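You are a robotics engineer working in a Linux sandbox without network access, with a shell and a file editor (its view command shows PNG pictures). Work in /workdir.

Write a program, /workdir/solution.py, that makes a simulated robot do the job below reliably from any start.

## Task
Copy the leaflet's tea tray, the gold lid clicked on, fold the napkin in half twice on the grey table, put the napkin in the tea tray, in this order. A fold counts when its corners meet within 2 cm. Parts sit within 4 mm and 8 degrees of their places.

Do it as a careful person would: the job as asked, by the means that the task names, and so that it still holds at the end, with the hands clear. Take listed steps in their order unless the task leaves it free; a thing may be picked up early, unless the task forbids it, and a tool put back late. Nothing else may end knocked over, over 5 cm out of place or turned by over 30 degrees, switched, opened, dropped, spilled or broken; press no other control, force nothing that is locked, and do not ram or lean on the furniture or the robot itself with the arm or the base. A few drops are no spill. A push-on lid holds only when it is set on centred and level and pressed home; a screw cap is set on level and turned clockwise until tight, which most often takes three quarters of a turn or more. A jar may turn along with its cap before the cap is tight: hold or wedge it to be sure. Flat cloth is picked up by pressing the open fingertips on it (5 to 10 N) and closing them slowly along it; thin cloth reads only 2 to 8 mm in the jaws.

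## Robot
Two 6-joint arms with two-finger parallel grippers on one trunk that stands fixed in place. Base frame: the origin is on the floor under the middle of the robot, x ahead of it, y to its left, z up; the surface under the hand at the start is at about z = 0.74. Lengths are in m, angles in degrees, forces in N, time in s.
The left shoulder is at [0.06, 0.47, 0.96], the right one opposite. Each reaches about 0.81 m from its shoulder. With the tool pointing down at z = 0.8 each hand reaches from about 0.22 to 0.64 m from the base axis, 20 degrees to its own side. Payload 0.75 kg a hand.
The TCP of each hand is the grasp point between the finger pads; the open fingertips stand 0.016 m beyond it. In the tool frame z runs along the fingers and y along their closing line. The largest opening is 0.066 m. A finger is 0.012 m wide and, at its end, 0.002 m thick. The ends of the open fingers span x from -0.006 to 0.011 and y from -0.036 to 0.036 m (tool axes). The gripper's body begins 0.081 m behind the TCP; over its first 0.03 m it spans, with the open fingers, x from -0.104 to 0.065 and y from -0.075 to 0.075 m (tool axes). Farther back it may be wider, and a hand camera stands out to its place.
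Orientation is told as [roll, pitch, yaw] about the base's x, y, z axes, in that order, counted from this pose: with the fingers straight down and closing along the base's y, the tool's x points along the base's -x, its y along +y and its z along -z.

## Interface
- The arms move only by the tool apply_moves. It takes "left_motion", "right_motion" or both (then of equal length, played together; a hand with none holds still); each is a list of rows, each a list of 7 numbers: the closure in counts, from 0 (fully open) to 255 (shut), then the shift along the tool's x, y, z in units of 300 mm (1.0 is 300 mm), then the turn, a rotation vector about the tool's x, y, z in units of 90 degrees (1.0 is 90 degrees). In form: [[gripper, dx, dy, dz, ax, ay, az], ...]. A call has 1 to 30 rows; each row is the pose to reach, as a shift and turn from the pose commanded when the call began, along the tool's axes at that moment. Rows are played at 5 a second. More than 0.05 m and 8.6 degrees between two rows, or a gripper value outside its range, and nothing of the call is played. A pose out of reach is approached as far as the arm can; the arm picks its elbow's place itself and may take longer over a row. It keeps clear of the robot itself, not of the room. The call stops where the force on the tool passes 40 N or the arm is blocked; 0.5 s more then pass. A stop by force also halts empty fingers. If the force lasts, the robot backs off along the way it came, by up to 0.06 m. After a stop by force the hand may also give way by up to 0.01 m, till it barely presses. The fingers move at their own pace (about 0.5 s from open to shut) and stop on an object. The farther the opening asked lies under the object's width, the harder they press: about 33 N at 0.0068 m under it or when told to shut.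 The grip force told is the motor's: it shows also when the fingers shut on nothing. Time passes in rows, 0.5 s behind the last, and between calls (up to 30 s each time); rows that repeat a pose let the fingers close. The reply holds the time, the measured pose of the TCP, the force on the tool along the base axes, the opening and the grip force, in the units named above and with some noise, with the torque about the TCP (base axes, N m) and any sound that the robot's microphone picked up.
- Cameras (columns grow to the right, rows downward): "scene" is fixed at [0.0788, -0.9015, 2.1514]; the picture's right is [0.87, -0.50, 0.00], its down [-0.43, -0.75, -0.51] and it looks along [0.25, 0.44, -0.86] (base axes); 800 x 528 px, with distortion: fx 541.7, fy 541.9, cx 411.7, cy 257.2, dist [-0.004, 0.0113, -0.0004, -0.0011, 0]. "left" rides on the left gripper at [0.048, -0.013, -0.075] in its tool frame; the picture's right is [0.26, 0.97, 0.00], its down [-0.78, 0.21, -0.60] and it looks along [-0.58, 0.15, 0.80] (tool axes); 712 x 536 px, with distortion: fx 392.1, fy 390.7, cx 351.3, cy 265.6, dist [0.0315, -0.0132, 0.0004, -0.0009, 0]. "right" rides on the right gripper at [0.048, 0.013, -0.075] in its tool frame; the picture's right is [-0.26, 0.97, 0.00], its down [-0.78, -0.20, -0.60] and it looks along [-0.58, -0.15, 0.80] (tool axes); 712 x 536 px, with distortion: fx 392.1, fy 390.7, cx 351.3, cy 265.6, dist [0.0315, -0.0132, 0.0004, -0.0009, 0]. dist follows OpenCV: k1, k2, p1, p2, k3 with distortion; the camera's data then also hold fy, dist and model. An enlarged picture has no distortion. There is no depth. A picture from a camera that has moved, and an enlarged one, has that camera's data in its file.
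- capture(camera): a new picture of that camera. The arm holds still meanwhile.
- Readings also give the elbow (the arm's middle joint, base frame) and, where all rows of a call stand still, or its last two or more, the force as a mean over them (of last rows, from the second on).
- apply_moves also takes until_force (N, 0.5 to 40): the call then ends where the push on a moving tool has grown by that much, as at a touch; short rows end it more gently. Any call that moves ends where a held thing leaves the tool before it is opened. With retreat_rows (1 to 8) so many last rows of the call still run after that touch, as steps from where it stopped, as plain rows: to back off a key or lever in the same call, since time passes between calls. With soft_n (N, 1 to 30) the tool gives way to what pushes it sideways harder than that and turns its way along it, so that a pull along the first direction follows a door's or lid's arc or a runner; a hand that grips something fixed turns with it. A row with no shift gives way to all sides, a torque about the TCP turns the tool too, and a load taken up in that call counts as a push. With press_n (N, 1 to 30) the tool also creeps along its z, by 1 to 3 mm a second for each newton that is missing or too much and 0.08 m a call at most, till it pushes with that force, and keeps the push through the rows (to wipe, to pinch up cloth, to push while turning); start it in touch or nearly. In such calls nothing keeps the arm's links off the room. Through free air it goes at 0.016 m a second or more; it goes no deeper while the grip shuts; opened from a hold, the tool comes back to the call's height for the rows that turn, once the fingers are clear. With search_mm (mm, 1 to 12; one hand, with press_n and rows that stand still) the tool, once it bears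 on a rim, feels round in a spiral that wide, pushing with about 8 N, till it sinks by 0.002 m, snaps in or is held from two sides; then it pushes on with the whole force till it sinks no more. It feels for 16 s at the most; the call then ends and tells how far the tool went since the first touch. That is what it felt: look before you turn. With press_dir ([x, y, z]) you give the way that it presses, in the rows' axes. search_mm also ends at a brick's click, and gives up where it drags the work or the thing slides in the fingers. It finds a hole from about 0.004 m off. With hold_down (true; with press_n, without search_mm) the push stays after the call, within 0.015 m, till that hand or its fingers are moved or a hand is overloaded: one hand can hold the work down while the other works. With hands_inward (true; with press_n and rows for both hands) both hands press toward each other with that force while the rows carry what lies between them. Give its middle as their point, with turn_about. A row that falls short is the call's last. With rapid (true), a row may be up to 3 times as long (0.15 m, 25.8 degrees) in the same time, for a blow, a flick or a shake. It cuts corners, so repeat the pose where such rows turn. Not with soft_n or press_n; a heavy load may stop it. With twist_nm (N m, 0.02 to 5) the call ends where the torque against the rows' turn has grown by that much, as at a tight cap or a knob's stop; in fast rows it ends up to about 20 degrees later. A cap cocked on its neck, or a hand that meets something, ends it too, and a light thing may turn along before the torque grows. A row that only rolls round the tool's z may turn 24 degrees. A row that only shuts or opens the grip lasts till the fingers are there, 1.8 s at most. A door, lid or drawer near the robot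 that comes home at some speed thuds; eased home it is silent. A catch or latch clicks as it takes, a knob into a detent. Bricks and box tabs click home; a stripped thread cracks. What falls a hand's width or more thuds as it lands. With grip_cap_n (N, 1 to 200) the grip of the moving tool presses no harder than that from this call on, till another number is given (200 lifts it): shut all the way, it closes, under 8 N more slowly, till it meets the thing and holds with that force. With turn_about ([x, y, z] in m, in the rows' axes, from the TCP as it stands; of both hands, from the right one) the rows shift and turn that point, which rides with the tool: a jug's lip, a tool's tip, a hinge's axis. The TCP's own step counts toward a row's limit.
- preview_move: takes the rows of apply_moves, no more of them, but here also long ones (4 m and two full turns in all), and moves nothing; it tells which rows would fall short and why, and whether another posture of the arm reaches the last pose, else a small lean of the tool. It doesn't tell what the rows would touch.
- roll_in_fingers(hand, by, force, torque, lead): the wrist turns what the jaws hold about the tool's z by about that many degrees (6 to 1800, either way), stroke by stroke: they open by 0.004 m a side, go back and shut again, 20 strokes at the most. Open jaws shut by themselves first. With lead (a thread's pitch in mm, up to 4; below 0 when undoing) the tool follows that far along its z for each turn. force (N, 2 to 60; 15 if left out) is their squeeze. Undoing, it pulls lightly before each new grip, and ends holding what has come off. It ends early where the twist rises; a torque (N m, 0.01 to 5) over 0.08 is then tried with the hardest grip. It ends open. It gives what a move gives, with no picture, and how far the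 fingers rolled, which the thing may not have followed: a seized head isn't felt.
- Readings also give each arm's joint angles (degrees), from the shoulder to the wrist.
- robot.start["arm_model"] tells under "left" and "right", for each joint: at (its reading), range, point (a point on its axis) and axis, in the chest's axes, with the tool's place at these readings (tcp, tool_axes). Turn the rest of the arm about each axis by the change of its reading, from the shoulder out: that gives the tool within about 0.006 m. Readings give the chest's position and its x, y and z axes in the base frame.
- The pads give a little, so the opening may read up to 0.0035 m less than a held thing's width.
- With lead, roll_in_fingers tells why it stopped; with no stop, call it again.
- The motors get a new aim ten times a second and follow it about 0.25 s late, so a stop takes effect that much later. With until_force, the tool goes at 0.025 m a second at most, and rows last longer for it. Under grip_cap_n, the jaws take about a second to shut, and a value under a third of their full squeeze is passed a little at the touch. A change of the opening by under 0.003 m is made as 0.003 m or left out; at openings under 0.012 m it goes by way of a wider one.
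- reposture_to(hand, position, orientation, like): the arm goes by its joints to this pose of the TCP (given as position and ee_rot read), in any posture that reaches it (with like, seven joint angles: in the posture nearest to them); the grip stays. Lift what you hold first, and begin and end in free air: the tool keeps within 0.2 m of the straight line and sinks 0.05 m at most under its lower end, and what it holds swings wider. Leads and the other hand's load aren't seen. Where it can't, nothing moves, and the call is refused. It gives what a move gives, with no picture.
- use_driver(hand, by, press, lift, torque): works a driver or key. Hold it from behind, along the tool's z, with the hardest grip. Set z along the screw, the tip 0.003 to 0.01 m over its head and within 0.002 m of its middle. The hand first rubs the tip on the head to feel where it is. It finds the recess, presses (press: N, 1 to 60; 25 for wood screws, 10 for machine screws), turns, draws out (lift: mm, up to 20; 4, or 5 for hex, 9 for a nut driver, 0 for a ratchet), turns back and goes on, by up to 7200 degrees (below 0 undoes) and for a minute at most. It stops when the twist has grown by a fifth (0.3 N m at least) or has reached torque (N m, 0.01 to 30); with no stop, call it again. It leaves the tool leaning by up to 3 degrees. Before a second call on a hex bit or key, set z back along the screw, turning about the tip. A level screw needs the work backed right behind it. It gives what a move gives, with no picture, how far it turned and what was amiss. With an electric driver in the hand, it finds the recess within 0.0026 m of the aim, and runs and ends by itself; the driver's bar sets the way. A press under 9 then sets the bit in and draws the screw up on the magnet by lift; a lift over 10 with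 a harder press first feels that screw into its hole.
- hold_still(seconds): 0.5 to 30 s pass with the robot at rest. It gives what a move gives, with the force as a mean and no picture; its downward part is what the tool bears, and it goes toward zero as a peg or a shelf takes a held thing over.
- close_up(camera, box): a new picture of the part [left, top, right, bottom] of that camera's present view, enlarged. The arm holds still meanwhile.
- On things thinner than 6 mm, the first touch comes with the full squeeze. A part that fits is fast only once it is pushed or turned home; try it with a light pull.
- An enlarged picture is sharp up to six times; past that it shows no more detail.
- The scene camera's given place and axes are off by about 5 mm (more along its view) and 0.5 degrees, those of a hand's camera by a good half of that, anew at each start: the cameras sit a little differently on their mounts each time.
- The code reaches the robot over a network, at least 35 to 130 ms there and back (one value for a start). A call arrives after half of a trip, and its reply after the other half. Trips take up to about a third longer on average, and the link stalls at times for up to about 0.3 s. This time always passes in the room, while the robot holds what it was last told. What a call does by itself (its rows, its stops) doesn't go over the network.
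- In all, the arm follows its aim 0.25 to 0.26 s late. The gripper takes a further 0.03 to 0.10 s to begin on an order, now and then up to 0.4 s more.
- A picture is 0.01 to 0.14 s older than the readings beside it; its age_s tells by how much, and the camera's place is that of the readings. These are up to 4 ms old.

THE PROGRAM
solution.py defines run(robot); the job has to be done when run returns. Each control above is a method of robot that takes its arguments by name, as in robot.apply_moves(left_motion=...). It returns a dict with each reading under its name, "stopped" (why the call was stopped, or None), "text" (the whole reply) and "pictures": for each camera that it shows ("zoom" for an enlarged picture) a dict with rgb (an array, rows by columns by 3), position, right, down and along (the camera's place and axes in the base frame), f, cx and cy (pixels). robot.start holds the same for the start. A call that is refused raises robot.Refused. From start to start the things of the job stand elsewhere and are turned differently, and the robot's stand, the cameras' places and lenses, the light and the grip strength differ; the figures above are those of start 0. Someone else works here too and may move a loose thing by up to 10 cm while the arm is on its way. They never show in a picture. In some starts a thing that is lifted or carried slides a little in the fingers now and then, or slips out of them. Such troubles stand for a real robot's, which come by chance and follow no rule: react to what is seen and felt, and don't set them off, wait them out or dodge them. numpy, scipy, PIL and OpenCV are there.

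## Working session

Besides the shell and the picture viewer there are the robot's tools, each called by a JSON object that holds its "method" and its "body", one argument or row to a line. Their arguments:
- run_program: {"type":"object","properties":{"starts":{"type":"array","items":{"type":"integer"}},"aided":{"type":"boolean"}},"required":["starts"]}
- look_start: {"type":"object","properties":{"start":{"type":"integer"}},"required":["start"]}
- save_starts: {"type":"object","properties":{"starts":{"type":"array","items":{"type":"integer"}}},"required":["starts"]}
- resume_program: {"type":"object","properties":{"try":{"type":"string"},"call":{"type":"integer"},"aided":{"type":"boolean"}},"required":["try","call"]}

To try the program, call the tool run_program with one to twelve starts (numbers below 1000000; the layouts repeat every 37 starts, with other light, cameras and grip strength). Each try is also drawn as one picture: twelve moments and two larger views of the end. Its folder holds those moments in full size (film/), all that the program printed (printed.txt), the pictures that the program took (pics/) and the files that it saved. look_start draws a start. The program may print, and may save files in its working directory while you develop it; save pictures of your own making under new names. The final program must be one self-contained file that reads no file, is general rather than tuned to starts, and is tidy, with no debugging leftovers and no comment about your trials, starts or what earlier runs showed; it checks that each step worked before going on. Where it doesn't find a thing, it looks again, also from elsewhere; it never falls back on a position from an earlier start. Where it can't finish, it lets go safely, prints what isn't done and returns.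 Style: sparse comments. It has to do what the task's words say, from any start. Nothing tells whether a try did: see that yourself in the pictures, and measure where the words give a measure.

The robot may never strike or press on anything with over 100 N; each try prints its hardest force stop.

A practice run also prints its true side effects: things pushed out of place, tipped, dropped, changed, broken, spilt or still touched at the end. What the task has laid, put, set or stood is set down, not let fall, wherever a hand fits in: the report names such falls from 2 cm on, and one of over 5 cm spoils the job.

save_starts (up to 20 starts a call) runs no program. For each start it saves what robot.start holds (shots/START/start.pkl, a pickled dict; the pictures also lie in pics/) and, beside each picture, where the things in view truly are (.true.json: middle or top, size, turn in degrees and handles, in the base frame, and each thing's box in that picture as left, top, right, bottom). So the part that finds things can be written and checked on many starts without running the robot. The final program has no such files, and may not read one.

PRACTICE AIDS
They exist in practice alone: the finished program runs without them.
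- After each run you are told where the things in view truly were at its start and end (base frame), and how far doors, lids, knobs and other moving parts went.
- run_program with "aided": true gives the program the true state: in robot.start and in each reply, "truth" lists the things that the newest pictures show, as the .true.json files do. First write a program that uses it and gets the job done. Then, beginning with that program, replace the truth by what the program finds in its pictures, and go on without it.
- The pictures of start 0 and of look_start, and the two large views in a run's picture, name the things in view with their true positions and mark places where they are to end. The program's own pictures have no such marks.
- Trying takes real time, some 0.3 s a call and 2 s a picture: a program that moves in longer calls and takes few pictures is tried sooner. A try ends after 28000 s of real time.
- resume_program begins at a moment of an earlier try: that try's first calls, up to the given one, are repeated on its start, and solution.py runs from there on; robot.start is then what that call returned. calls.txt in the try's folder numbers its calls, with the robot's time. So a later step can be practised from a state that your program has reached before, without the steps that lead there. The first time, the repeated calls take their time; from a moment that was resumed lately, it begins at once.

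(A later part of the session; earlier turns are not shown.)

```bash
cd /workdir; cat src/d_job.py
```

```text
PARTS_AREA, MIDDLE_AREA = ((0.2, 0.0), (0.84, 0.66)), ((0.2, -0.34), (0.74, 0.06))


def clearance(points, things):
    """The least distance from points to the things, taken as cylinders."""
    least = 1.0
    for thing in things:
        offsets = points - thing.place
        z = offsets @ thing.axis
        out = np.sqrt(np.maximum((offsets ** 2).sum(-1) - z ** 2, 0)) - thing.kind.radius
        up = np.maximum(z - thing.kind.height, -z)
        least = min(least, np.where((out > 0) & (up > 0), np.hypot(out, up), np.maximum(out, up)).min())
    return least


class Held:
    """A part in the fingers, with its pose in the tool frame."""

    def __init__(self, kind, local):
        self.kind, self.local = kind, local

    def seen_from(self, tool):
        return Fit(*compose(tool, self.local), self.kind)

    def tool_for(self, place, axis, axes):
        """The tool's pose, as near the given axes as can be, that stands the part on a place."""
        axes = swing(axes @ self.local[1][:, 2], axis) @ axes
        return place - axes @ self.local[0], axes


class Seat:
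    """A part's place in the tray's frame, how deep the part enters it, and the part that a lid is to sit on."""

    def __init__(self, spot, drop, base=None):
        self.spot, self.drop, self.base = spot, drop, base


class Bench:
    """The two arms and what they know of the table."""

    def __init__(self, robot):
        readings = dict(robot.start)
        self.left, self.right = self.arms = [Arm(robot, readings, side) for side in ("left", "right")]
        self.tray = Thing(None)
        self.loose, self.placed, self.landmarks = [], [], [self.tray]
        self.napkin = None

    def calibrate(self):
        calibrate(self.arms, self.landmarks)

    def doubt(self, arm):
        """How far the tilt of the arm's camera may be off."""
        count = sum(1 if thing.kind else 3 for thing in self.landmarks for look in thing.looks if look[0] is arm)
        return 0.05 if count < 8 else 0.02

    def obstacles(self, but=None):
        return [thing for thing in self.loose + self.placed if thing is not but]

    def on_tray(self, point):
        return self.tray.place + self.tray.axes @ point

    def over_tray(self, points, margin=0.0):
        return np.all(abs((points - self.tray.place) @ self.tray.axes[:, :2]) < TRAY_HALF + margin, -1)

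    def level(self, place):
        """The height of what lies under a place."""
        spot = (place - self.tray.place) @ self.tray.axes[:, :2]
        sunk = np.all((spot > BASIN[0]) & (spot < BASIN[1])) or norm(SOCKETS[:, :2] - spot).min() < 0.005
        return TABLE_Z + self.over_tray(place) * (TRAY_HEIGHT - SOCKET_DEPTH * sunk)

    def free(self, pose, margin=0.01):
        """Whether the open hand at that pose keeps off the things, the tray and the robot's own body."""
        points = pose[0] + hand_points(FULL_OPENING) @ pose[1].T
        above_tray = np.all(points[self.over_tray(points, margin), 2] > TABLE_Z + TRAY_HEIGHT + margin)
        return above_tray and clearance(points, self.obstacles()) > margin and points[:, 0].min() > 0.165

    def route(self, arm, goal, margin=0.014):
        """The lowest way to a pose, up, across and down, that keeps the hand and its load off everything."""
        start, points = arm.pose(), hand_points(FULL_OPENING if arm.held is None else arm.read("opening"))
        if arm.held:
            points = np.vstack([points, arm.held.local[0] + body_points(arm.held.kind) @ arm.held.local[1].T])
        across = np.cross(unit(at(goal[0] - start[0], 0)), UP)
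        middle = turn(turn_vector(goal[1] @ start[1].T) / 2) @ start[1]
        for lift in np.arange(0, 0.2, 0.015):
            for aside in (0, 0.05, -0.05, 0.1, -0.1):
                lows = [TABLE_Z + (0.022 if arm.held else 0.012) + 0.018 * self.over_tray(p, 0.05) - (points @ axes.T)[:, 2].min() + lift for p, axes in (start, goal)]
                ends = [(at(p, max(p[2], *lows)), axes) for p, axes in (start, goal)]
                stops = [ends[0]] + [((ends[0][0] + ends[1][0]) / 2 + aside * across, middle)] * bool(aside) + [ends[1]]
                poses = arm.line(stops[1:], 0.02, stops[0])
                if all(arm.reaches(*pose) and pose[0][0] > 0.23 for pose in poses):
                    if clearance(np.vstack([p + points @ axes.T for p, axes in poses[1:-1] or poses]), self.obstacles()) > margin:
                        return stops[int(norm(ends[0][0] - start[0]) < 0.002):] + [goal] * bool(norm(ends[1][0] - goal[0]) > 1e-6)
        return None

    def travel(self, arm, goal):
        for _ in range(3):
            stops = self.route(arm, goal) or self.route(arm, goal, 0.002)
            if stops is None:
                place, axes = arm.pose()
                stops = [(at(place, max(place[2], 0.95)), axes), self.rest_pose(arm, 0.97), (at(goal[0], max(goal[0][2], 0.95)), goal[1]), goal]
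            stopped = arm.move(*stops)["stopped"]
            self.check_hold(arm)
            if stopped:
                arm.resync()
            if not stopped or norm(arm.pose()[0] - goal[0]) < 0.012:
                return
            if "reach" not in stopped and "left the tool" not in stopped:
                break
        raise Trouble(f"the {arm.side} arm was stopped on its way: {stopped}")

    @staticmethod
    def check_hold(arm):
        if arm.held and arm.read("opening") < arm.held.kind.width * 0.6 - 0.004:
            name, arm.held = arm.held.kind.name, None
            raise Slipped(f"the {name} slipped out")

    @staticmethod
    def rest_pose(arm, z=0.95):
        return np.array([0.42, 0.33 * arm.outward, z]), hand_axes(-20 * arm.outward)

    def other(self, arm):
        return self.right if arm is self.left else self.left

    def park(self, arm):
        if arm.pose()[0][1] * arm.outward < 0.25:
            self.travel(arm, self.rest_pose(arm))

    @staticmethod
    def back_off(arm, height):
        """Lifts the open hand to where it sees what lies under it."""
        place, axes = arm.pose()
        arm.open_to(FULL_OPENING)
        arm.move((place + height * UP - 0.03 * at(axes[:, 2], 0) - 0.012 * axes[:, 0], axes))
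        arm.resync()

    @staticmethod
    def view_pose(arm, point, distance, swivel=0):
        """A pose from which the point shows clear of the fingers, from as straight above as the arm can."""
        ray = unit(np.array([0.002, 0, 0.06]) - arm.camera[0])
        for lean in range(-18, 50, 4):
            axes = hand_axes(arm.bearing(point) + swivel, lean)
            place = point - axes @ (arm.camera[0] + distance * ray)
            if arm.reaches(place, axes, 0.01) and place[0] > 0.24:
                return place, axes
        return None

    def notice(self, view, low, high):
        """Enters the loose parts that a picture shows within an area."""
        doubt, wanted, seen = self.doubt(view.arm), list(PARTS), []
        for thing in self.placed:
            wanted.remove(thing.kind)
        z = TABLE_Z + SOCKET_DEPTH * self.over_tray(at(np.add(low, high) / 2, TABLE_Z), -0.02)
        for fit in view.find_parts(dict.fromkeys(wanted), low, high, z, doubt, self.placed):
            if any(norm((fit.place - thing.place)[:2]) < 0.035 for thing in self.placed):
                continue
            same = [thing for thing in self.loose if thing.kind is fit.kind and thing not in seen]
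            same.sort(key=lambda thing: norm((thing.place - fit.place)[:2]))
            known = same and any(look[0] is view.arm for look in same[0].looks)
            if same and norm((same[0].place - fit.place)[:2]) < 0.004 + 1.6 * doubt * norm(fit.place - view.eye) + 0.015 * (not known):
                thing = same[0]
            else:
                if same and len(same) + sum(thing.kind is fit.kind for thing in seen) >= wanted.count(fit.kind):
                    self.loose.remove(same[0])
                thing = Thing(fit.kind, self.level(fit.place))
                self.loose.append(thing)
                self.landmarks.append(thing)
            thing.seen(view, fit)
            seen.append(thing)
        self.calibrate()
        return seen

    def search(self, arm, low, high, found, distance=0.36):
        """Looks over an area, from the pose that shows most that is unseen, till found() or all is seen."""
        if found():
            return True
        self.park(self.other(arm))
        arm.open_to(FULL_OPENING)
        cells = np.array([(x, y, TABLE_Z + 0.02) for x in np.arange(low[0], high[0], 0.025) for y in np.arange(low[1], high[1], 0.025)])
        need = np.ones(len(cells))
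        poses = [self.view_pose(arm, cell, distance, swivel) for cell in cells[::1 + len(cells) // 65] for swivel in (-35, 0, 35)]
        poses = [pose for pose in poses if pose and self.free(pose) and pose[0][1] * arm.outward > -0.1]
        steep = [unit(compose(pose, arm.camera)[0] - cells)[:, 2] for pose in poses]
        shown = [(arm.margins(pose, cells) > 0.03) * np.clip(3 * sine - 1.6, 0, 0.9) for pose, sine in zip(poses, steep)]
        for _ in range(10):
            if found() or not poses:
                break
            gains = np.array(shown) @ need
            best = int(np.argmax(gains))
            if gains[best] < 4:
                break
            need *= 1 - shown.pop(best)
            self.travel(arm, poses.pop(best))
            self.notice(arm.look(), low, high)
        return bool(found())

    def all_known(self):
        return len(self.loose) + len(self.placed) >= len(PARTS)

    def locate(self, kind):
        def found():
            return [thing for thing in self.loose if thing.kind is kind]

        tray_area = self.tray.place[:2] - TRAY_HALF, self.tray.place[:2] + TRAY_HALF
        for arm, area, distance in ((self.left, PARTS_AREA, 0.36), (self.right, MIDDLE_AREA, 0.3), (self.right, tray_area, 0.25),
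                                    (self.left, PARTS_AREA, 0.22)):
            if self.search(arm, *area, found, distance):
                return min(found(), key=lambda thing: thing.place[1])
        raise GiveUp(f"the {kind.name} was not found standing on the table")

    def find_tray(self):
        arm = self.right
        for point in ((0.45, -0.38), (0.5, -0.28), (0.5, -0.5), (0.38, -0.2), (0.58, -0.4)):
            self.travel(arm, self.view_pose(arm, at(point, TABLE_Z), 0.38))
            view = arm.look()
            fit = view.find_tray(self.doubt(arm))
            if fit and fit.share > 0.6 - 0.02 * len(self.placed) and fit.count > 200:
                break
        else:
            raise GiveUp("the tray was not found")
        if self.tray.looks and norm((fit.place - self.tray.place)[:2]) > 0.008:
            self.tray = Thing(None)
            self.landmarks.append(self.tray)
        self.tray.seen(view, fit)
        self.calibrate()
        for thing in self.placed:
            thing.place = self.on_tray(thing.spot)
        for offset, distance, swivel in (((0.08, -0.06), 0.22, -30), ((0.08, 0.09), 0.2, 25)):
            pose = self.view_pose(arm, self.on_tray(at(offset, TRAY_HEIGHT)), distance, swivel)
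            if pose and self.free(pose) and not arm.held:
                self.travel(arm, pose)
                self.see_tray(arm.look(), 2)

    def see_tray(self, view, slack=1.0):
        things = self.obstacles() + ([view.arm.held.seen_from(view.tool)] if view.arm.held else [])
        mark = self.tray.axes.T @ (view.tool[0] - self.tray.place) * [1, 1, 0]

        def edges(place, axes, eye):
            return tray_edges(place - axes @ mark, axes, eye)

        spread = np.array([0.003, 0.003, 0.002, 0.008, 0.008, 0.01]) * slack
        fit = view.fit(edges, self.on_tray(mark), self.tray.axes, spread, things, TRAY_TINT)
        fit.place = fit.place - fit.axes @ mark
        LOG(f"    tray fit {fit.share:.2f} {fit.count} {np.round((fit.place + fit.axes @ mark - self.on_tray(mark)) * 1000, 1)}")
        if fit.share < 0.45 or fit.count < 30:
            return None
        if fit.count > 100:
            self.tray.seen(view, fit)
            self.calibrate()
        return fit

    @staticmethod
    def grasp_pose(kind, place, axes):
        return place + max(kind.grasp, 0.003 + 0.006 * norm(axes[:2, 2])) * UP - axes @ PINCH, axes

    def grasp_costs(self, arm, kind, place, lean, opening, things):
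        """For each heading at which the hand can hold the part at that place: (cost, heading)."""
        points, costs = hand_points(opening), []
        for swivel in range(-120, 121, 10):
            tool, axes = self.grasp_pose(kind, place, hand_axes(arm.bearing(place) + swivel, lean))
            if arm.reaches(tool, axes, 0.003) and arm.reaches(tool + 0.04 * UP, axes, 0.002):
                hand = tool + points @ axes.T
                room = clearance(np.vstack([hand, hand + 0.025 * UP, hand - 0.03 * axes[:, 2]]), things)
                if room > 0.001 and hand[points[:, 2] < 0, 2].min() > TABLE_Z + 0.008:
                    tight = max(0.016 - room, 0) / 0.003
                    straight = max(0.45 - inverse(arm.side, tool, axes)[4], 0) / 0.1
                    stretch = max(arm.span(tool, axes) - 0.57, 0) / 0.015 + 3 * (not arm.reaches(tool, axes, 0.008))
                    costs.append((tight ** 2 + straight ** 2 + stretch ** 2 + (swivel / 60) ** 2, arm.bearing(place) + swivel))
        return costs

    def plan(self, arm, thing, goals):
        """The hand's axes for taking the part, the goal to set it on, from a list of (place, cost), and the axes there."""
        kind, things, best = thing.kind, self.obstacles(thing), None
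        for lean in range(0, 51, 5):
            if best and best[0] < (lean / 14) ** 2:
                break
            takes = self.grasp_costs(arm, kind, thing.place, lean, min(kind.width + 0.02, FULL_OPENING), things)
            for place, cost in goals if takes else ():
                near = [other for other in things if norm((other.place - place)[:2]) > 0.01]
                for put, heading in self.grasp_costs(arm, kind, place, lean, kind.width + 0.006, near):
                    total = (lean / 14) ** 2 + min(takes)[0] + cost + put
                    if best is None or total < best[0]:
                        best = total, hand_axes(min(takes)[1], lean), place, hand_axes(heading, lean)
        return best and best[1:]

    def on_napkin(self, place):
        """How far inside the flat napkin's edges a place lies."""
        return cross(unit(np.roll(self.napkin, -1, 0) - self.napkin), place[:2] - self.napkin).min()

    def spots(self, but=None):
        """Free places between the arms where a part can wait for the right hand, with their costs."""
        spots = []
        for x in self.tray.place[0] - TRAY_HALF[0] + np.arange(0.012, 0.24, 0.02):
            for y in np.arange(-0.15, 0.1, 0.015):
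                place = at((x, y), TABLE_Z)
                room, inside = clearance(place[None] + 0.005 * UP, self.obstacles(but)), self.on_napkin(place)
                left, right = (max(norm((place - arm.shoulder)[:2]) - 0.55, 0) for arm in self.arms)
                if room > 0.07 and not self.over_tray(place, 0.05):
                    cost = (right / 0.025) ** 2 + 30 * max(0.13 - room, 0) + 30 * max(0.35 - x, 0) + 20 * (abs(inside) < 0.04) + 3 * (inside > 0)
                    spots.append((cost + (left / 0.04) ** 2, place + 0.0015 * (inside > 0) * UP, cost))
        return [spot[1:] for spot in sorted(spots, key=lambda spot: spot[0])[:30:2]]

    def puckers(self, kind, place):
        """Whether the part must not be pressed down: the gold lid's thin rim would gather the cloth into the fingers."""
        return kind is GOLD_LID and self.on_napkin(place) > -0.03 and not self.over_tray(place)

    def see_held(self, view, slack=1.0):
        held = view.arm.held
        guess = held.seen_from(view.tool)
        fit = view.fit_part(held.kind, guess.place, guess.axis, np.array([0.002, 0.002, 0.002, 0.04, 0.04, 0]) * slack)
        if fit.share < 0.5 and slack < 2:
            self.see_held(view, 3)
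        elif fit.share > 0.4:
            held.local = relative(view.tool, (fit.place, fit.axes))
        LOG(f"    held {held.kind.name} share {fit.share:.2f} n {fit.count} moved {np.round((fit.place - guess.place) * 1000, 1)} tilt {np.round(np.degrees(fit.axis[:2]), 1)}")

    def take(self, arm, thing, goals):
        """Picks the part up, and returns the goal and the hand's axes for setting it down."""
        kind = thing.kind
        arm.open_to(FULL_OPENING)
        for _ in range(4):
            plan = self.plan(arm, thing, goals)
            if not plan:
                raise Trouble(f"the {arm.side} hand cannot get at the {kind.name}")
            tool, axes = self.grasp_pose(kind, thing.place, plan[0])
            above = max(kind.height - kind.grasp + 0.022, 0.04) * UP - 0.03 * at(axes[:, 2], 0) - 0.012 * axes[:, 0]
            self.travel(arm, arm.drawn_in(tool + above, axes))
            arm.resync()
            expected = thing.place
            seen = self.notice(arm.look(), expected[:2] - 0.13, expected[:2] + 0.13)
            same = [other for other in seen if other.kind is kind and (other is thing or thing not in self.loose)]
            if not same:
                self.loose = [other for other in self.loose if other is not thing]
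                raise Trouble(f"the {kind.name} is not where it was")
            thing = same[0]
            LOG(f"  take {kind.name} {arm.side} lean {np.degrees(np.arccos(-axes[2, 2])):.0f} off {np.round((thing.last_seen()[0] - expected) * 1000, 1)}")
            hand = tool + hand_points(kind.width) @ axes.T
            if norm((thing.place - expected)[:2]) < 0.012 and clearance(hand, self.obstacles(thing)) > 0:
                self.loose.remove(thing)
                self.grasp(arm, kind, thing.last_seen()[0], axes)
                return plan[1:]
        raise Trouble(f"the {kind.name} does not stay put")

    def grasp(self, arm, kind, place, axes):
        rising = self.puckers(kind, place)
        tool, axes = self.grasp_pose(kind, place - 0.001 * rising * UP, axes)
        arm.open_to(kind.width + 0.02)
        over = tool + (kind.height - kind.grasp + 0.005) * UP
        arm.move((over, axes), step=0.015)
        arm.settle(over, axes, 0.0015, 2)
        arm.move((tool, axes), step=0.012)
        arm.settle(tool, axes, 0.0015, 2)
        if arm.pose()[0][2] - tool[2] > 0.003:
            arm.move((tool, axes), step=0.003)
        if rising:
            arm.creep_up(2)
        shift, turned_axes = relative(arm.pose(), (place, np.eye(3)))
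        LOG(f"    before closing {np.round((arm.pose()[0] - tool) * 1000, 1)} {rising}")
        arm.open_to(0)
        if rising:
            arm.creep_up(4)
        else:
            arm.set_opening(0)
        LOG(f"    opening {arm.read('opening')} miss {np.round(axes.T @ (arm.pose()[0] - tool) * 1000, 1)}")
        if abs(arm.read("opening") + 0.0015 - kind.width) > 0.005:
            raise Slipped(f"the grasp missed the {kind.name}")
        arm.held = Held(kind, (shift - [0, (shift + turned_axes[:, 2] * kind.grasp)[1], 0], turned_axes))
        arm.move((tool + 0.015 * UP, axes), step=0.01)
        self.check_hold(arm)

    def let_go(self, arm, kind, extra):
        """Opens a little, and lifts the hand clear of the part."""
        (place, axes), rise = arm.pose(), kind.height - kind.grasp + 0.008
        arm.relax()
        arm.set_opening(kind.width + extra)
        arm.held = None
        arm.move((place + rise * UP, axes), step=0.012)
        self.back_off(arm, max(0.022, 0.045 - rise))

    def set_down(self, arm, place, axes):
        held = arm.held
        tool, axes = held.tool_for(place, UP, axes)
        self.travel(arm, (tool + 0.022 * UP, axes))
        self.see_held(arm.look())
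        tool, axes = held.tool_for(place, UP, axes)
        arm.move((tool + 0.006 * UP, axes), (tool + (0.003 if self.puckers(held.kind, place) else -0.0025) * UP, axes), step=0.004)
        self.check_hold(arm)
        LOG(f"    set down {np.round((arm.pose()[0] - tool) * 1000, 1)} F {arm.read('wrist_force')}")
        thing = Thing(held.kind, self.level(place))
        thing.place = at(held.seen_from(arm.pose()).place, thing.z)
        self.let_go(arm, held.kind, 0.014)
        self.loose.append(thing)
        self.landmarks.append(thing)
        self.notice(arm.look(), place[:2] - 0.05, place[:2] + 0.05)

    def check_tray(self, arm, axes):
        """Looks from over the basin whether the tray still stands where it did."""
        self.travel(arm, arm.held.tool_for(self.on_tray([-0.03, 0, TRAY_HEIGHT + 0.022]), UP, axes))
        view = arm.look()
        self.see_held(view)
        if not self.see_tray(view, 2):
            self.find_tray()

    def see_seat(self, view, seat, part, guess):
        """Where the seat shows past the part that is over it: by the part that it is on, or else by the tray."""
        if seat.base:
            fit = view.fit_part(seat.base.kind, seat.base.place, UP, [0.003, 0.003, 0.0015, 0.008, 0.008, 0], self.obstacles(seat.base) + [part])
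            LOG(f"    base fit {fit.share:.2f} {fit.count} {np.round((fit.place - seat.base.place) * 1000, 1)}")
            return fit.place + fit.axis * (seat.spot - seat.base.spot)[2] if fit.share > 0.45 and fit.count > 24 else guess
        fit = self.see_tray(view)
        return compose(view.arm.pose(), relative(view.tool, (fit.place + fit.axes @ seat.spot, fit.axes)))[0] if fit else guess

    def lower_into(self, arm, seat, axes):
        held, goal, drop = arm.held, self.on_tray(seat.spot), seat.drop
        tool, axes = held.tool_for(goal, UP, axes)
        self.travel(arm, (tool + (drop + 0.019) * UP, axes))
        for gap in (0.005, 0.003, 0.003):
            view = arm.look()
            self.see_held(view)
            goal = self.see_seat(view, seat, held.seen_from(view.tool), goal)
            tool, axes = held.tool_for(goal, UP, axes)
            miss = held.seen_from(arm.pose()).place - goal
            LOG(f"    over seat {np.round(miss * 1000, 1)}")
            if gap < 0.005 and norm(miss[:2]) < 0.001:
                break
            arm.settle(tool + (drop + gap) * UP, axes, 0.0006)
            self.check_hold(arm)
        arm.move((tool - 0.004 * UP, axes), step=0.003)
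        self.check_hold(arm)
        LOG(f"    seated {np.round((arm.pose()[0] - tool) * 1000, 1)} F {arm.read('wrist_force')}")
        if arm.pose()[0][2] - tool[2] > drop / 2:
            arm.feel([[arm.grip] + [0] * 6] * 3, press_n=10, search_mm=4, press_dir=(axes.T @ -UP).tolist())
            LOG(f"    searched {np.round((arm.pose()[0] - tool) * 1000, 1)}")

    @staticmethod
    def click_home(arm):
        for force in (14, 21, 28):
            if not arm.snapped:
                press({arm: force})
                LOG(f"    pressed {force} {arm.snapped} {np.round(arm.tips() * 1000, 1)} F {arm.read('wrist_force')}")

    def press_on_top(self, arm, thing):
        top, axes = thing.place + thing.kind.height * UP, arm.pose()[1]
        arm.open_to(0.012)
        glide([{arm: (top + 0.02 * UP, axes)}, {arm: (top + 0.002 * UP, axes)}], 0.008)
        self.click_home(arm)
        self.back_off(arm, 0.045)

    def inspect(self, arm, kind, seat):
        """Where the part that was let go over its seat shows, or None; and how it lies off the seat, in the tray's frame."""
        view, mark, goal = arm.look(), Thing(kind).mark, self.on_tray(seat.spot)
        goal = self.see_seat(view, seat, Fit(goal, np.eye(3), kind), goal)
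        view.update()
        beside = [other for other in self.obstacles() if norm((other.place - goal)[:2]) > 0.02]
        for slack in (1, 4):
            fit = view.fit_part(kind, goal, UP, np.array([0.002, 0.002, 0.003, 0.04, 0.04, 0]) * slack, beside)
            off = self.tray.axes.T @ (fit.place + fit.axes @ mark - goal) - mark
            LOG(f"    after {kind.name} share {fit.share:.2f} n {fit.count} off {np.round(off * 1000, 1)} tilt {np.round(np.degrees(fit.axis[:2]), 1)}")
            if fit.share > 0.45 and fit.count > 20:
                return fit, off
        return None, None

    def seat(self, arm, seat, axes):
        """Sets the held part on its seat, and takes it up again as long as it does not sit there."""
        kind, arm.snapped = arm.held.kind, False
        self.check_tray(arm, axes)
        for again in range(4):
            try:
                self.lower_into(arm, seat, axes)
                if kind is GOLD_LID and arm.synced:
                    self.click_home(arm)
            except Slipped as trouble:
                print(trouble)
            self.let_go(arm, kind, 0.008)
            fit, off = self.inspect(arm, kind, seat)
            if fit is None or norm(off[:2]) > 0.02:
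                raise Slipped(f"the {kind.name} is not on its seat")
            within = 0.003 + 0.001 * again if kind is POT_LID else 0.008
            if norm(off[:2]) < within and off[2] < 0.0045 and norm(fit.axis[:2]) < 0.12 or arm.snapped:
                thing = Thing(kind)
                thing.spot = seat.spot + np.clip(off, -0.001, 0.001) * [1, 1, 0]
                thing.place = self.on_tray(thing.spot)
                if kind is GOLD_LID and not arm.snapped:
                    self.press_on_top(arm, fit)
                if kind is not GOLD_LID or arm.snapped:
                    self.placed.append(thing)
                    return thing
            if again < 3:
                self.grasp(arm, kind, fit.place, axes)
        raise GiveUp(f"the {kind.name} does not go home")

    def install(self, kind, seat):
        """Brings a part to its seat. If the right hand cannot reach it, the left one first sets it nearer."""
        for _ in range(10):
            thing, arm = self.locate(kind), self.right
            goals, where = [(self.on_tray(seat.spot), 0)], thing.place[:2]
            try:
                if norm((thing.place - arm.shoulder)[:2]) < 0.63 and self.plan(arm, thing, goals):
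                    self.park(self.left)
                    return self.seat(arm, seat, self.take(arm, thing, goals)[1])
                self.park(arm)
                arm = self.left
                self.set_down(arm, *self.take(arm, thing, self.spots(thing)))
            except Trouble as trouble:
                print(trouble)
                if arm.held:
                    self.put_aside(arm)
                if isinstance(trouble, Slipped):
                    where = arm.tips()[:2]
                    arm.set_opening(FULL_OPENING)
                    arm.move((arm.pose()[0] + 0.03 * UP, arm.pose()[1]))
                    self.back_off(arm, 0.04)
                    self.notice(arm.look(), where - 0.13, where + 0.13)
                self.search(arm, where - 0.16, where + 0.16, self.all_known, 0.25)
        raise GiveUp(f"the {kind.name} is not in its place")

    def put_aside(self, arm):
        place = self.on_tray(at(BASIN.mean(0), TRAY_HEIGHT - SOCKET_DEPTH)) if arm is self.right else self.spots()[0][0]
        self.set_down(arm, place, hand_axes(arm.bearing(place), np.degrees(np.arccos(-arm.pose()[1][2, 2]))))

    def survey(self):
        for arm in self.arms:
            arm.resync()
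        self.find_tray()
        self.search(self.left, *PARTS_AREA, lambda: self.all_known() and self.doubt(self.left) < 0.03)

    def lay_tray(self):
        sockets = [Seat(at(socket, TRAY_HEIGHT - SOCKET_DEPTH), SOCKET_DEPTH) for socket in SOCKETS]
        cup = self.install(CUP, sockets[0])
        self.install(CUP, sockets[1])
        self.install(STRAINER, Seat(cup.spot + 0.028 * UP, 0.026))
        pot = self.install(POT, sockets[2])
        caddy = self.install(CADDY, sockets[3])
        self.install(POT_LID, Seat(pot.spot + 0.068 * UP, 0.007, pot))
        self.install(GOLD_LID, Seat(caddy.spot + 0.056 * UP, 0.011, caddy))
```

```bash
cd /workdir; cat src/b_see.py
```

```text
class Kind:
    """A round part. In mm: its profile (radius, height), its rings (radius, height, dip toward the eye) and the height
    of the fingertips on it. Then the limits of its top's looks, as View.looks gives them, and how clearly its edges show."""

    def __init__(self, name, profile, rings, grasp, looks, clarity=1.0):
        self.name, self.looks, self.clarity = name, np.array(looks), clarity
        self.radii, self.heights = np.array(profile).T / 1000
        self.rings = np.array(rings) / 1000
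        self.height, self.radius = self.heights[-1], self.radii.max()
        self.grasp = grasp / 1000
        self.width = 2 * self.radius_at(self.grasp + np.arange(0, 0.012, 0.001)).max()

    def radius_at(self, heights):
        return np.interp(heights, self.heights, self.radii)

    def depth(self, place, axis, points):
        """How deep points lie in the part; below 0 outside it."""
        offsets = points - place
        z = offsets @ axis
        r = np.sqrt(np.maximum((offsets ** 2).sum(-1) - z ** 2, 0))
        return np.minimum(self.radius_at(z) - r, np.minimum(z, self.height - z))

    def hides(self, place, axis, points, eye, margin):
        rays = unit(eye - points)
        nearest = ((place + axis * self.height / 2 - points) * rays).sum(-1)
        steps = np.clip(nearest[:, None] + np.linspace(-0.045, 0.045, 46), 0.001, norm(eye - points)[:, None])
        return self.depth(place, axis, points[:, None] + steps[..., None] * rays[:, None]).max(1) > -margin

    def edges(self, place, axes, eye):
        axis = axes[:, 2]
        height = (eye - place) @ axis
        out = eye - place - height * axis
        u = unit(out)
        v = np.cross(axis, u)
        a = np.linspace(0, 2 * np.pi, 48, endpoint=False)[:, None]
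        points = [r * (np.cos(a) * u + np.sin(a) * v) + (z - sag * np.cos(a)) * axis for r, z, sag in self.rings]
        tangents = [np.cos(a) * v - np.sin(a) * u] * len(points)
        z = np.arange(0.003, self.height - 0.003, 0.0002)
        r, slope = self.radius_at(z), (self.radius_at(z + 0.002) - self.radius_at(z - 0.002)) / 0.004
        cosine = np.clip((r + slope * (height - z)) / (norm(out) + 1e-9), -1, 1)
        run = np.cumsum(np.hypot(r * np.gradient(np.arccos(cosine)), 0.0002 * norm(unit(eye - place) @ axes[:, :2]))) // 0.003
        keep = (np.diff(run, prepend=0) > 0) & (abs(cosine) < 1) & (abs(slope) < 0.42)
        z, r, slope, cosine = (x[keep, None] for x in (z, r, slope, cosine))
        for side in (1, -1):
            outward = cosine * u + side * np.sqrt(1 - cosine ** 2) * v
            points.append(r * outward + z * axis)
            tangents.append(axis + slope * outward)
        points, tangents = place + np.vstack(points), np.vstack(tangents)
        seen = ~self.hides(place, axis, points, eye, -0.0007)
        return points[seen], tangents[seen]


CUP = Kind("cup", [(20, 0), (21, 1), (21.5, 12), (23.3, 20), (26.6, 31), (27, 40), (26.9, 53), (26, 54)],
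           [(27, 53.5, 0), (23.8, 53.6, 0.1), (21.1, 0.7, -0.4)],
           34, [(-0.38, 0.03), (-0.38, -0.03), (-1.35, 0.15), (-2.2, -0.45)])
POT = Kind("honey pot", [(20, 0), (20.9, 1), (21.2, 12), (22.7, 18), (25.8, 32), (25.1, 45), (19.5, 63), (20.7, 74), (20.3, 75)],
           [(20.9, 74.3, 0.1), (17.8, 74.7, 0.6), (20.5, 0.7, -0.4)],
           31, [(-0.04, 0.2), (-0.21, 0.03), (-1.2, 0.5), (-2.2, -0.5)], 0.78)
CADDY = Kind("caddy", [(25, 0), (25, 56), (23.3, 56.1), (23.3, 66), (22.5, 67)],
             [(23, 66, -0.6), (20.4, 67.2, 0.3), (24.9, 56, 0.3), (24.9, 0.4, -0.4)],
             38, [(0.11, 0.44), (-0.49, -0.14), (-1.7, -0.55), (-2.2, 0)])
GOLD_LID = Kind("gold lid", [(26, 0), (25.9, 15), (25, 16)],
                [(25, 15.8, 0), (25.8, 0.2, 0.2)],
                7.5, [(-0.05, 0.45), (-1.4, -0.43), (-1.1, 0.9), (-0.7, 0.2)])
POT_LID = Kind("pot lid", [(14, 0), (14, 6.9), (22.5, 7), (22.5, 9.5), (7.1, 12.5), (7.5, 19), (7.9, 26), (5, 29)],
               [(22.8, 8.4, 0.5)],
               16, [(-0.1, 0.18), (-0.12, 0.12), (0.14, 0.9), (-0.55, 0.15)])
STRAINER = Kind("strainer", [(16.5, 0), (22.5, 25.9), (28.5, 26), (28.5, 29)],
                [(28.4, 28.9, 0), (21.6, 29, 0), (16, 0.3, -0.3)],
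                21, [(-0.07, 0.16), (-0.1, 0.13), (-0.9, 0.4), (-1.25, 0.05)])
PARTS = [CUP, CUP, STRAINER, POT, CADDY, POT_LID, GOLD_LID]

TABLE_Z, TRAY_HEIGHT, SOCKET_DEPTH = 0.74, 0.018, 0.012
TRAY_TINT = np.array([0.7, 0.6, -0.5])
TRAY_HALF = np.array([0.16, 0.15])
BASIN = np.array([[-0.153, -0.143], [0.066, 0.143]])
SOCKETS = np.array([[0.113, 0.105, 0.0225], [0.113, 0.035, 0.0225], [0.113, -0.035, 0.0225], [0.113, -0.105, 0.026]])


def box_corners(low, high):
    return np.array([[low[0], low[1]], [high[0], low[1]], [high[0], high[1]], [low[0], high[1]]])


def tray_edges(place, axes, eye):
    """The tray's outline, basin and sockets, each running with the bright wood on its left."""
    eye = axes.T @ (eye - place)
    points, tangents = [], []
    for corners, outer in ((box_corners(-TRAY_HALF, TRAY_HALF), True), (box_corners(*BASIN)[::-1], False)):
        for a, b in zip(corners, np.roll(corners, -1, 0)):
            side_shows = outer and cross(b - a, eye[:2] - a) < 0
            line = a + np.linspace(0.02, 0.98, 56)[:, None] * (b - a)
            points.append(np.c_[line, np.full(56, 0 if side_shows else TRAY_HEIGHT)])
            tangents.append(np.tile(at(unit(b - a), 0), (56, 1)))
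    a = np.linspace(0, 2 * np.pi, 40, endpoint=False)
    for x, y, r in SOCKETS:
        points.append(np.c_[x + r * np.cos(a), y + r * np.sin(a), 0 * a + TRAY_HEIGHT])
        tangents.append(np.c_[np.sin(a), -np.cos(a), 0 * a])
    return place + np.vstack(points) @ axes.T, np.vstack(tangents) @ axes.T


def finger_edges(opening):
    """The fingers' outline in the tool frame, running with the finger on its right."""
    tip_back, tip_front = np.array([-1.23, -0.1, 15]), np.array([8.55, -0.1, 15])
    lines = [(tip_back, tip_front, 8, 0.15, 0.85), ([8.55, 2.27, 15], [15.73, 17.03, -20], 20, 0.04, 0.75),
             ([-17.39, 4.37, -30], tip_back, 24, 0, 0.96)]
    points, tangents = [], []
    for side in (1, -1):
        for a, b, count, begin, end in lines:
            a, b = ((np.array(p) / 1000 + [0, opening / 2, 0]) * [1, side, 1] for p in (a, b))
            points.append(a + np.linspace(begin, end, count)[:, None] * (b - a))
            tangents.append(np.tile(unit(b - a) * side, (count, 1)))
    return np.vstack(points), np.vstack(tangents)


class Fit:
    """Where a model's edges lie in a picture, and what share of them was found there."""

    def __init__(self, place, axes, kind=None):
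        self.place, self.axes, self.axis, self.kind = place, axes, axes[:, 2], kind
        self.share = self.count = self.in_view = self.score = 0


class View:
    """A picture of a hand's camera, without its distortion, placed by the arm's calibration."""

    FINGER = np.array([[-1.2, -0.1, 15], [8.6, -0.1, 15], [8.6, 2.3, 15], [14.5, 14.5, -14], [21, 29, -40], [5, 45, -60],
                       [-28.2, 7.4, -60]]) / 1000

    def __init__(self, picture, arm):
        self.arm, self.joints, self.opening = arm, arm.joints(), arm.read("opening")
        self.f, self.centre = picture["f"], np.array([picture["cx"], picture["cy"]])
        lens = np.array([[self.f, 0, picture["cx"]], [0, self.f, picture["cy"]], [0, 0, 1]])
        given = lens * [[1, 1, 1], [1, picture.get("fy", self.f) / self.f, 1], [1, 1, 1]]
        size = picture["rgb"].shape[1::-1]
        maps = cv2.initUndistortRectifyMap(given, np.array(picture.get("dist", [0] * 5), float), None, lens, size, cv2.CV_32FC1)
        rgb = cv2.remap(picture["rgb"], *maps, cv2.INTER_CUBIC, borderMode=cv2.BORDER_REPLICATE)
        self.rgb = cv2.GaussianBlur(rgb.astype(np.float32), (0, 0), 0.8)
        self.update()

    def update(self):
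        self.tool = forward(self.arm.side, self.joints + self.arm.bias)
        self.eye, self.axes = compose(self.tool, self.arm.camera)
        hidden = np.zeros(self.rgb.shape[:2], np.uint8)
        for side in (1, -1):
            corners = (self.FINGER + [0, self.opening / 2, 0]) * [1, side, 1]
            cv2.fillPoly(hidden, [np.round(self.project(self.tool[0] + corners @ self.tool[1].T)).astype(np.int32)], 1)
        self.clear = cv2.dilate(hidden, np.ones((9, 9), np.uint8)) == 0
        self.clear[:3] = self.clear[-3:] = self.clear[:, :3] = self.clear[:, -3:] = False

    def project(self, points):
        local = (points - self.eye) @ self.axes
        return np.clip(local[..., :2] / np.maximum(local[..., 2:], 0.003) * self.f + self.centre, -9000, 9000)

    def sample(self, pixels):
        flat = pixels.reshape(len(pixels), -1, 2).astype(np.float32)
        return cv2.remap(self.rgb, flat, None, cv2.INTER_LINEAR, borderMode=cv2.BORDER_REPLICATE).reshape(*pixels.shape[:-1], 3)

    def shows(self, pixels):
        spots = np.clip(np.round(pixels).astype(int), 0, np.array(self.clear.shape[::-1]) - 1)
        return self.clear[spots[..., 1], spots[..., 0]]

    def unhidden(self, points, things, margin=0.002):
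        seen = self.shows(self.project(points))
        for thing in things:
            if seen.any():
                seen[seen] = ~thing.kind.hides(thing.place, thing.axis, points[seen], self.eye, margin)
        return seen

    def steps_across(self, pixels, normals, reach, tint):
        """Edge strength (0 to 1) at half-pixel steps along the normals, and each peak's exact offset."""
        offsets = np.arange(-2 * reach - 3, 2 * reach + 4) / 2
        spots = pixels[:, None] + offsets[:, None] * normals[:, None]
        along = normals[:, None, ::-1] * [1, -1]
        before, after = self.sample(spots - 1.5 * along), self.sample(spots + 1.5 * along)
        colours = (before + after + self.sample(spots)) / 3
        change = colours[:, 4:] - colours[:, :-4]
        size = norm(change) if tint is None else np.maximum(change @ tint, 0)
        left, middle, right = size[:, :-2], size[:, 1:-1], size[:, 2:]
        peak = (middle >= left) & (middle > right) & self.shows(spots[:, 3:-3])
        contrast = np.maximum(middle - 0.8 * norm(after - before)[:, 3:-3], 0) / (colours[:, 3:-3].mean(2) + 60)
        exact = offsets[3:-3] + 0.25 * (left - right) / np.minimum(left - 2 * middle + right, -1e-6)
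        return peak * contrast ** 2 / (contrast ** 2 + 0.045 ** 2), exact

    def fit(self, edges, place, axes, spread, things=(), tint=None, pivot=0.0):
        """Lays a model's edges on the picture's: a random search within the spread (3 shifts, 3 turns), then least squares."""
        spread, change = np.array(spread, float), np.zeros(6)
        middle = place + pivot * axes[:, 2]
        draws = np.random.default_rng(0).normal(size=(2500, 6)) * spread
        draws[0] = 0
        for scale in (1, 0.5, 0.25, 0.1, 0, 0, 0, 0):
            rotation = turn(change[3:])
            fit = Fit(middle + change[:3] + rotation @ (place - middle), rotation @ axes)
            points, tangents = edges(fit.place, fit.axes, self.eye)
            seen = self.unhidden(points, things)
            if seen.sum() < 12:
                return fit
            points, tangents = points[seen], tangents[seen]
            pixels = self.project(points)
            normals = unit(self.project(points + 1e-4 * tangents) - pixels)[:, ::-1] * [1, -1]
            moves = [*np.eye(3), *(np.cross(e, points - middle - change[:3]) for e in np.eye(3))]
            slopes = np.array([((self.project(points + 1e-5 * m) - pixels) * normals).sum(1) for m in moves]).T / 1e-5
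            if scale:
                shifts = (scale * draws @ slopes.T).astype(np.float32)
                reach = int(min(2.5 * shifts.std(0).max(), 90)) + 3
                strength = self.steps_across(pixels, normals, reach, tint)[0]
                slack = max(0.22 * shifts.std(), 0.7)
                soft = strength.copy()
                for k in range(1, int(4 * slack) + 1):
                    near = strength * np.exp(-(k / 2 / slack) ** 2 / 2)
                    soft[:, k:] = np.maximum(soft[:, k:], near[:, :-k])
                    soft[:, :-k] = np.maximum(soft[:, :-k], near[:, k:])
                soft[:, [0, -1]] = 0
                scores = soft[np.arange(len(points)), np.clip(np.round(2 * (shifts + reach)).astype(int), 0, 4 * reach)].mean(1)
                change += scale * draws[np.argmax(scores - 0.006 * (((change + scale * draws) / (spread + 1e-9)) ** 2).sum(1))]
            else:
                strength, exact = self.steps_across(pixels, normals, 3, tint)
                best = np.arange(len(points)), np.argmax(strength * np.exp(-(np.arange(-6, 7) / 5) ** 2), 1)
                strength, misses = strength[best], np.clip(exact[best], -4, 4)
                weights = 0.5 * strength / (1 + (misses / 0.8) ** 2)
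                prior = np.diag(1 / (spread + 1e-6) ** 2)
                change += np.linalg.solve(slopes.T * weights @ slopes + prior, slopes.T @ (weights * misses) - prior @ change)
        fit.share, fit.count, fit.in_view = np.mean(strength * np.exp(-(misses / 1.5) ** 2)), len(points), seen.mean()
        return fit

    def fit_part(self, kind, place, axis, spread, things=()):
        fit = self.fit(kind.edges, place, axes_about(axis), spread, things, pivot=kind.rings[0][1])
        fit.kind, fit.share = kind, fit.share / kind.clarity
        return fit

    def fit_tray(self, place, axes, spread, things=()):
        return self.fit(tray_edges, place, axes, spread, things, TRAY_TINT)

    def fit_camera(self):
        """The camera's pose in the tool frame, from where the open fingers lie in the picture."""
        points, tangents = finger_edges(self.opening)
        self.clear[3:-3, 3:-3] = True
        fits = [self.fit(lambda place, axes, eye: (place + points @ axes.T, tangents @ axes.T), *self.tool,
                         [shift] * 3 + [0.004] * 3, tint=np.full(3, 0.6), pivot=-0.075) for shift in (0.003, 0.0045, 0.006, 0.008)]
        fit = next(fit for fit in fits if fit.share > max(other.share for other in fits) - 0.04)
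        return relative((fit.place, fit.axes), (self.eye, self.axes)), fit.share

    def from_above(self, z, low, high, cell):
        """The picture laid on a level plane: the plane's points, their colours and which of them show."""
        x, y = np.meshgrid(np.arange(low[0], high[0], cell), np.arange(low[1], high[1], cell))
        points = np.dstack([x, y, np.full_like(x, z)])
        pixels = self.project(points)
        return points, self.sample(pixels), self.shows(pixels)

    def likely_places(self, outlines, z, low, high, cell, blur, count):
        """Where on a level plane the picture's edges best follow one of the outlines (points and tangents about 0)."""
        border = max(abs(points).max() for points, _ in outlines) + cell
        points, colours, shown = self.from_above(z, np.subtract(low, border), np.add(high, border), cell)
        gy, gx = np.gradient(np.log(colours + 40), axis=(0, 1))
        energy = (gx ** 2 + gy ** 2).sum(2) + 0.025 ** 2
        fields = [cv2.GaussianBlur(f / energy * shown, (0, 0), blur / cell) for f in ((gy ** 2 - gx ** 2).sum(2), -2 * (gx * gy).sum(2))]
        half, scores = int(border / cell) + 1, []
        for outline, tangents in outlines:
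            columns, rows = (np.round(outline[:, :2] / cell).astype(int) + half).T
            angles, score = 2 * np.arctan2(tangents[:, 1], tangents[:, 0]), 0
            for field, weights in zip(fields, (np.cos(angles), np.sin(angles))):
                kernel = np.zeros((2 * half + 1, 2 * half + 1), np.float32)
                np.add.at(kernel, (rows, columns), weights / len(outline))
                score = score + cv2.filter2D(field.astype(np.float32), -1, kernel, borderType=cv2.BORDER_CONSTANT)
            scores.append(score * np.all((points[..., :2] >= low) & (points[..., :2] <= high), 2))
        best = np.max(scores, 0)
        peaks = np.argwhere((best > 0.08) & (best >= cv2.dilate(best, np.ones((13, 13), np.uint8))))
        peaks = sorted(map(tuple, peaks), key=lambda peak: -best[peak])[:count]
        return [(points[peak], np.argmax([score[peak] for score in scores])) for peak in peaks]

    def likely_parts(self, kind, low, high, z, count):
        a = np.linspace(0, 2 * np.pi, 120, endpoint=False)
        radius, height, _ = kind.rings[0]
        rings = [(np.c_[np.cos(a), np.sin(a)] * radius * scale, np.c_[-np.sin(a), np.cos(a)]) for scale in (0.88, 0.94, 1, 1.06)]
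        return [p - height * UP for p, _ in self.likely_places(rings, z + height, low, high, 0.0015, 0.001, count)]

    def note_grey(self):
        """Keeps the table's colour, as this camera shows it."""
        _, colours, shown = self.from_above(TABLE_Z, (0.31, -0.42), (0.66, 0.52), 0.004)
        colours = colours[shown & (np.ptp(colours, axis=2) < 0.3 * colours.max(2)) & (colours.min(2) > 60)]
        if len(colours) > 900:
            self.arm.greys.append(np.median(colours, 0))
            self.arm.grey = np.median(self.arm.greys, 0)

    def colours_on(self, fit, radii, height):
        a, r = (g.ravel()[:, None] for g in np.meshgrid(np.linspace(0, 6.1, 30), radii))
        pixels = self.project(fit.place + r * (np.cos(a) * fit.axes[:, 0] + np.sin(a) * fit.axes[:, 1]) + height * fit.axis)
        pixels = pixels[self.shows(pixels)]
        return self.sample(pixels) if len(pixels) else np.zeros((1, 3))

    def looks(self, kind, fit):
        """The top's log red/green, blue/green and brightness against the table, and its darkest tenth against its rim."""
        radius, height, _ = kind.rings[0]
        top, rim = self.colours_on(fit, radius * np.linspace(0.15, 0.7, 5), height), self.colours_on(fit, [radius - 0.0014], height)
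        red, green, blue = np.log((np.median(top, 0) + 5) / (self.arm.grey + 5))
        return np.array([red - green, blue - green, green, np.log((np.percentile(top.mean(1), 10) + 5) / (np.median(rim.mean(1)) + 5))])

    def resembles(self, kind, fit):
        looks = self.looks(kind, fit)
        return bool(np.all((looks > kind.looks[:, 0]) & (looks < kind.looks[:, 1])))

    def find_parts(self, kinds, low, high, z, doubt, things=()):
        """The upright parts within an area, best first; doubt is how far the camera's tilt may be off."""
        found = []
        for kind in kinds:
            for place in self.likely_parts(kind, low, high, z, 3 + int(9 * norm(np.subtract(high, low)))):
                if self.resembles_roughly(kind, place):
                    depth = 0.003 + 0.7 * doubt * norm(place - self.eye) + 0.004 * (z > TABLE_Z)
                    fit = self.fit_part(kind, place, UP, [0.004, 0.004, depth, doubt, doubt, 0], things)
                    fit.score = fit.share + 0.0008 * fit.count - 0.02 * ((fit.place[2] - z) / depth) ** 2
                    if fit.share > 0.52 and fit.score > 0.57 and fit.in_view > 0.55 and self.resembles(kind, fit):
                        found.append(fit)
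        kept = []
        for fit in sorted(found, key=lambda fit: -fit.score):
            top = fit.place + fit.kind.rings[0][1] * fit.axis
            if all(norm(np.cross(unit(top - self.eye), other.place + other.kind.rings[0][1] * other.axis - self.eye)) > 0.025 for other in kept):
                kept.append(fit)
        return kept

    def resembles_roughly(self, kind, place):
        looks = self.looks(kind, Fit(place, np.eye(3)))[:2]
        return np.all((looks > kind.looks[:2, 0] - 0.1) & (looks < kind.looks[:2, 1] + 0.1))

    def find_tray(self, doubt):
        yaws = np.radians(np.arange(-24, 25, 6))
        outlines = [tray_edges(np.zeros(3), about_z(yaw), UP) for yaw in yaws]
        spread = [0.008, 0.008, 0.3 * doubt, doubt, doubt, 0.04]
        fits = [self.fit_tray(at(place, TABLE_Z), about_z(yaws[i]), spread)
                for place, i in self.likely_places(outlines, TABLE_Z + TRAY_HEIGHT, (0.3, -0.7), (0.7, 0), 0.003, 0.005, 5)]
        return max(fits, key=lambda fit: (fit.share - 0.4) * fit.count, default=None)


class Thing:
    """A part or the tray at one resting place, with every look that the hands have had at it there."""

    def __init__(self, kind, z=TABLE_Z):
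        self.kind, self.z, self.looks = kind, z, []
        self.mark = np.array([0, 0, kind.rings[0][1] if kind else TRAY_HEIGHT])
        self.place, self.axes, self.axis = np.zeros(3), np.eye(3), UP

    def seen(self, view, fit):
        self.looks.append((view.arm, view.joints, relative(view.tool, (fit.place + fit.axes @ self.mark, fit.axes))))
        self.place, self.axes, self.axis = fit.place, fit.axes, fit.axis

    def last_seen(self):
        """Its pose by the last look alone: right for that hand, near where it looked from."""
        arm, joints, local = self.looks[-1]
        place, axes = compose(forward(arm.side, joints + arm.bias), local)
        return place - (axes @ self.mark if self.kind is None else self.mark), axes


def calibrate(arms, things):
    """Finds the joints' offsets with which all looks at each thing agree and put it level at its known height."""
    things = [thing for thing in things if thing.looks]
    for sweep in range(4):
        size = 12 + 3 * len(things)
        normal, pull = np.diag([1 / BIAS_SPREAD ** 2] * 12 + [1e-3] * (size - 12)), np.zeros(size)
        pull[:12] = -np.concatenate([arm.bias for arm in arms]) / BIAS_SPREAD ** 2
        for k, thing in enumerate(things):
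            yaw = np.arctan2(thing.axes[1, 0], thing.axes[0, 0])
            for arm, joints, local in thing.looks:
                tool = forward(arm.side, joints + arm.bias)
                (place, axes), (eye, _) = compose(tool, local), compose(tool, arm.camera)
                points, pivots = joint_axes(arm.side, joints + arm.bias)
                slopes, first = np.zeros((6, size)), 6 * arms.index(arm)
                slopes[:, first:first + 6] = np.c_[np.cross(pivots, place - points), pivots].T
                slopes[[0, 1, 5], 12 + 3 * k + np.arange(3)] = -1
                miss = np.r_[place - at(thing.place, thing.z + thing.mark[2]), turn_vector(axes @ about_z(-yaw))]
                distance, ray = norm(place - eye), unit(place - eye)
                across = 0.001 + 0.005 * distance
                weights = np.zeros((6, 6))
                weights[:3, :3] = np.linalg.inv(across ** 2 * np.eye(3) + np.outer(ray, ray) * (0.05 * distance ** 2) ** 2 * bool(thing.kind))
                weights[3:, 3:] = np.eye(3) / 0.007 ** 2 * (thing.kind is None)
                weights /= 1 + (miss @ weights @ miss / 12 if sweep else 0)
                normal += slopes.T @ weights @ slopes
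                pull -= slopes.T @ weights @ miss
        change = np.linalg.solve(normal, pull)
        for i, arm in enumerate(arms):
            arm.bias = arm.bias + change[6 * i:6 * i + 6]
        for thing, (x, y, yaw) in zip(things, change[12:].reshape(-1, 3)):
            thing.place, thing.axis = at(thing.place[:2] + [x, y], thing.z), UP
            thing.axes = about_z(np.arctan2(thing.axes[1, 0], thing.axes[0, 0]) + yaw)
```

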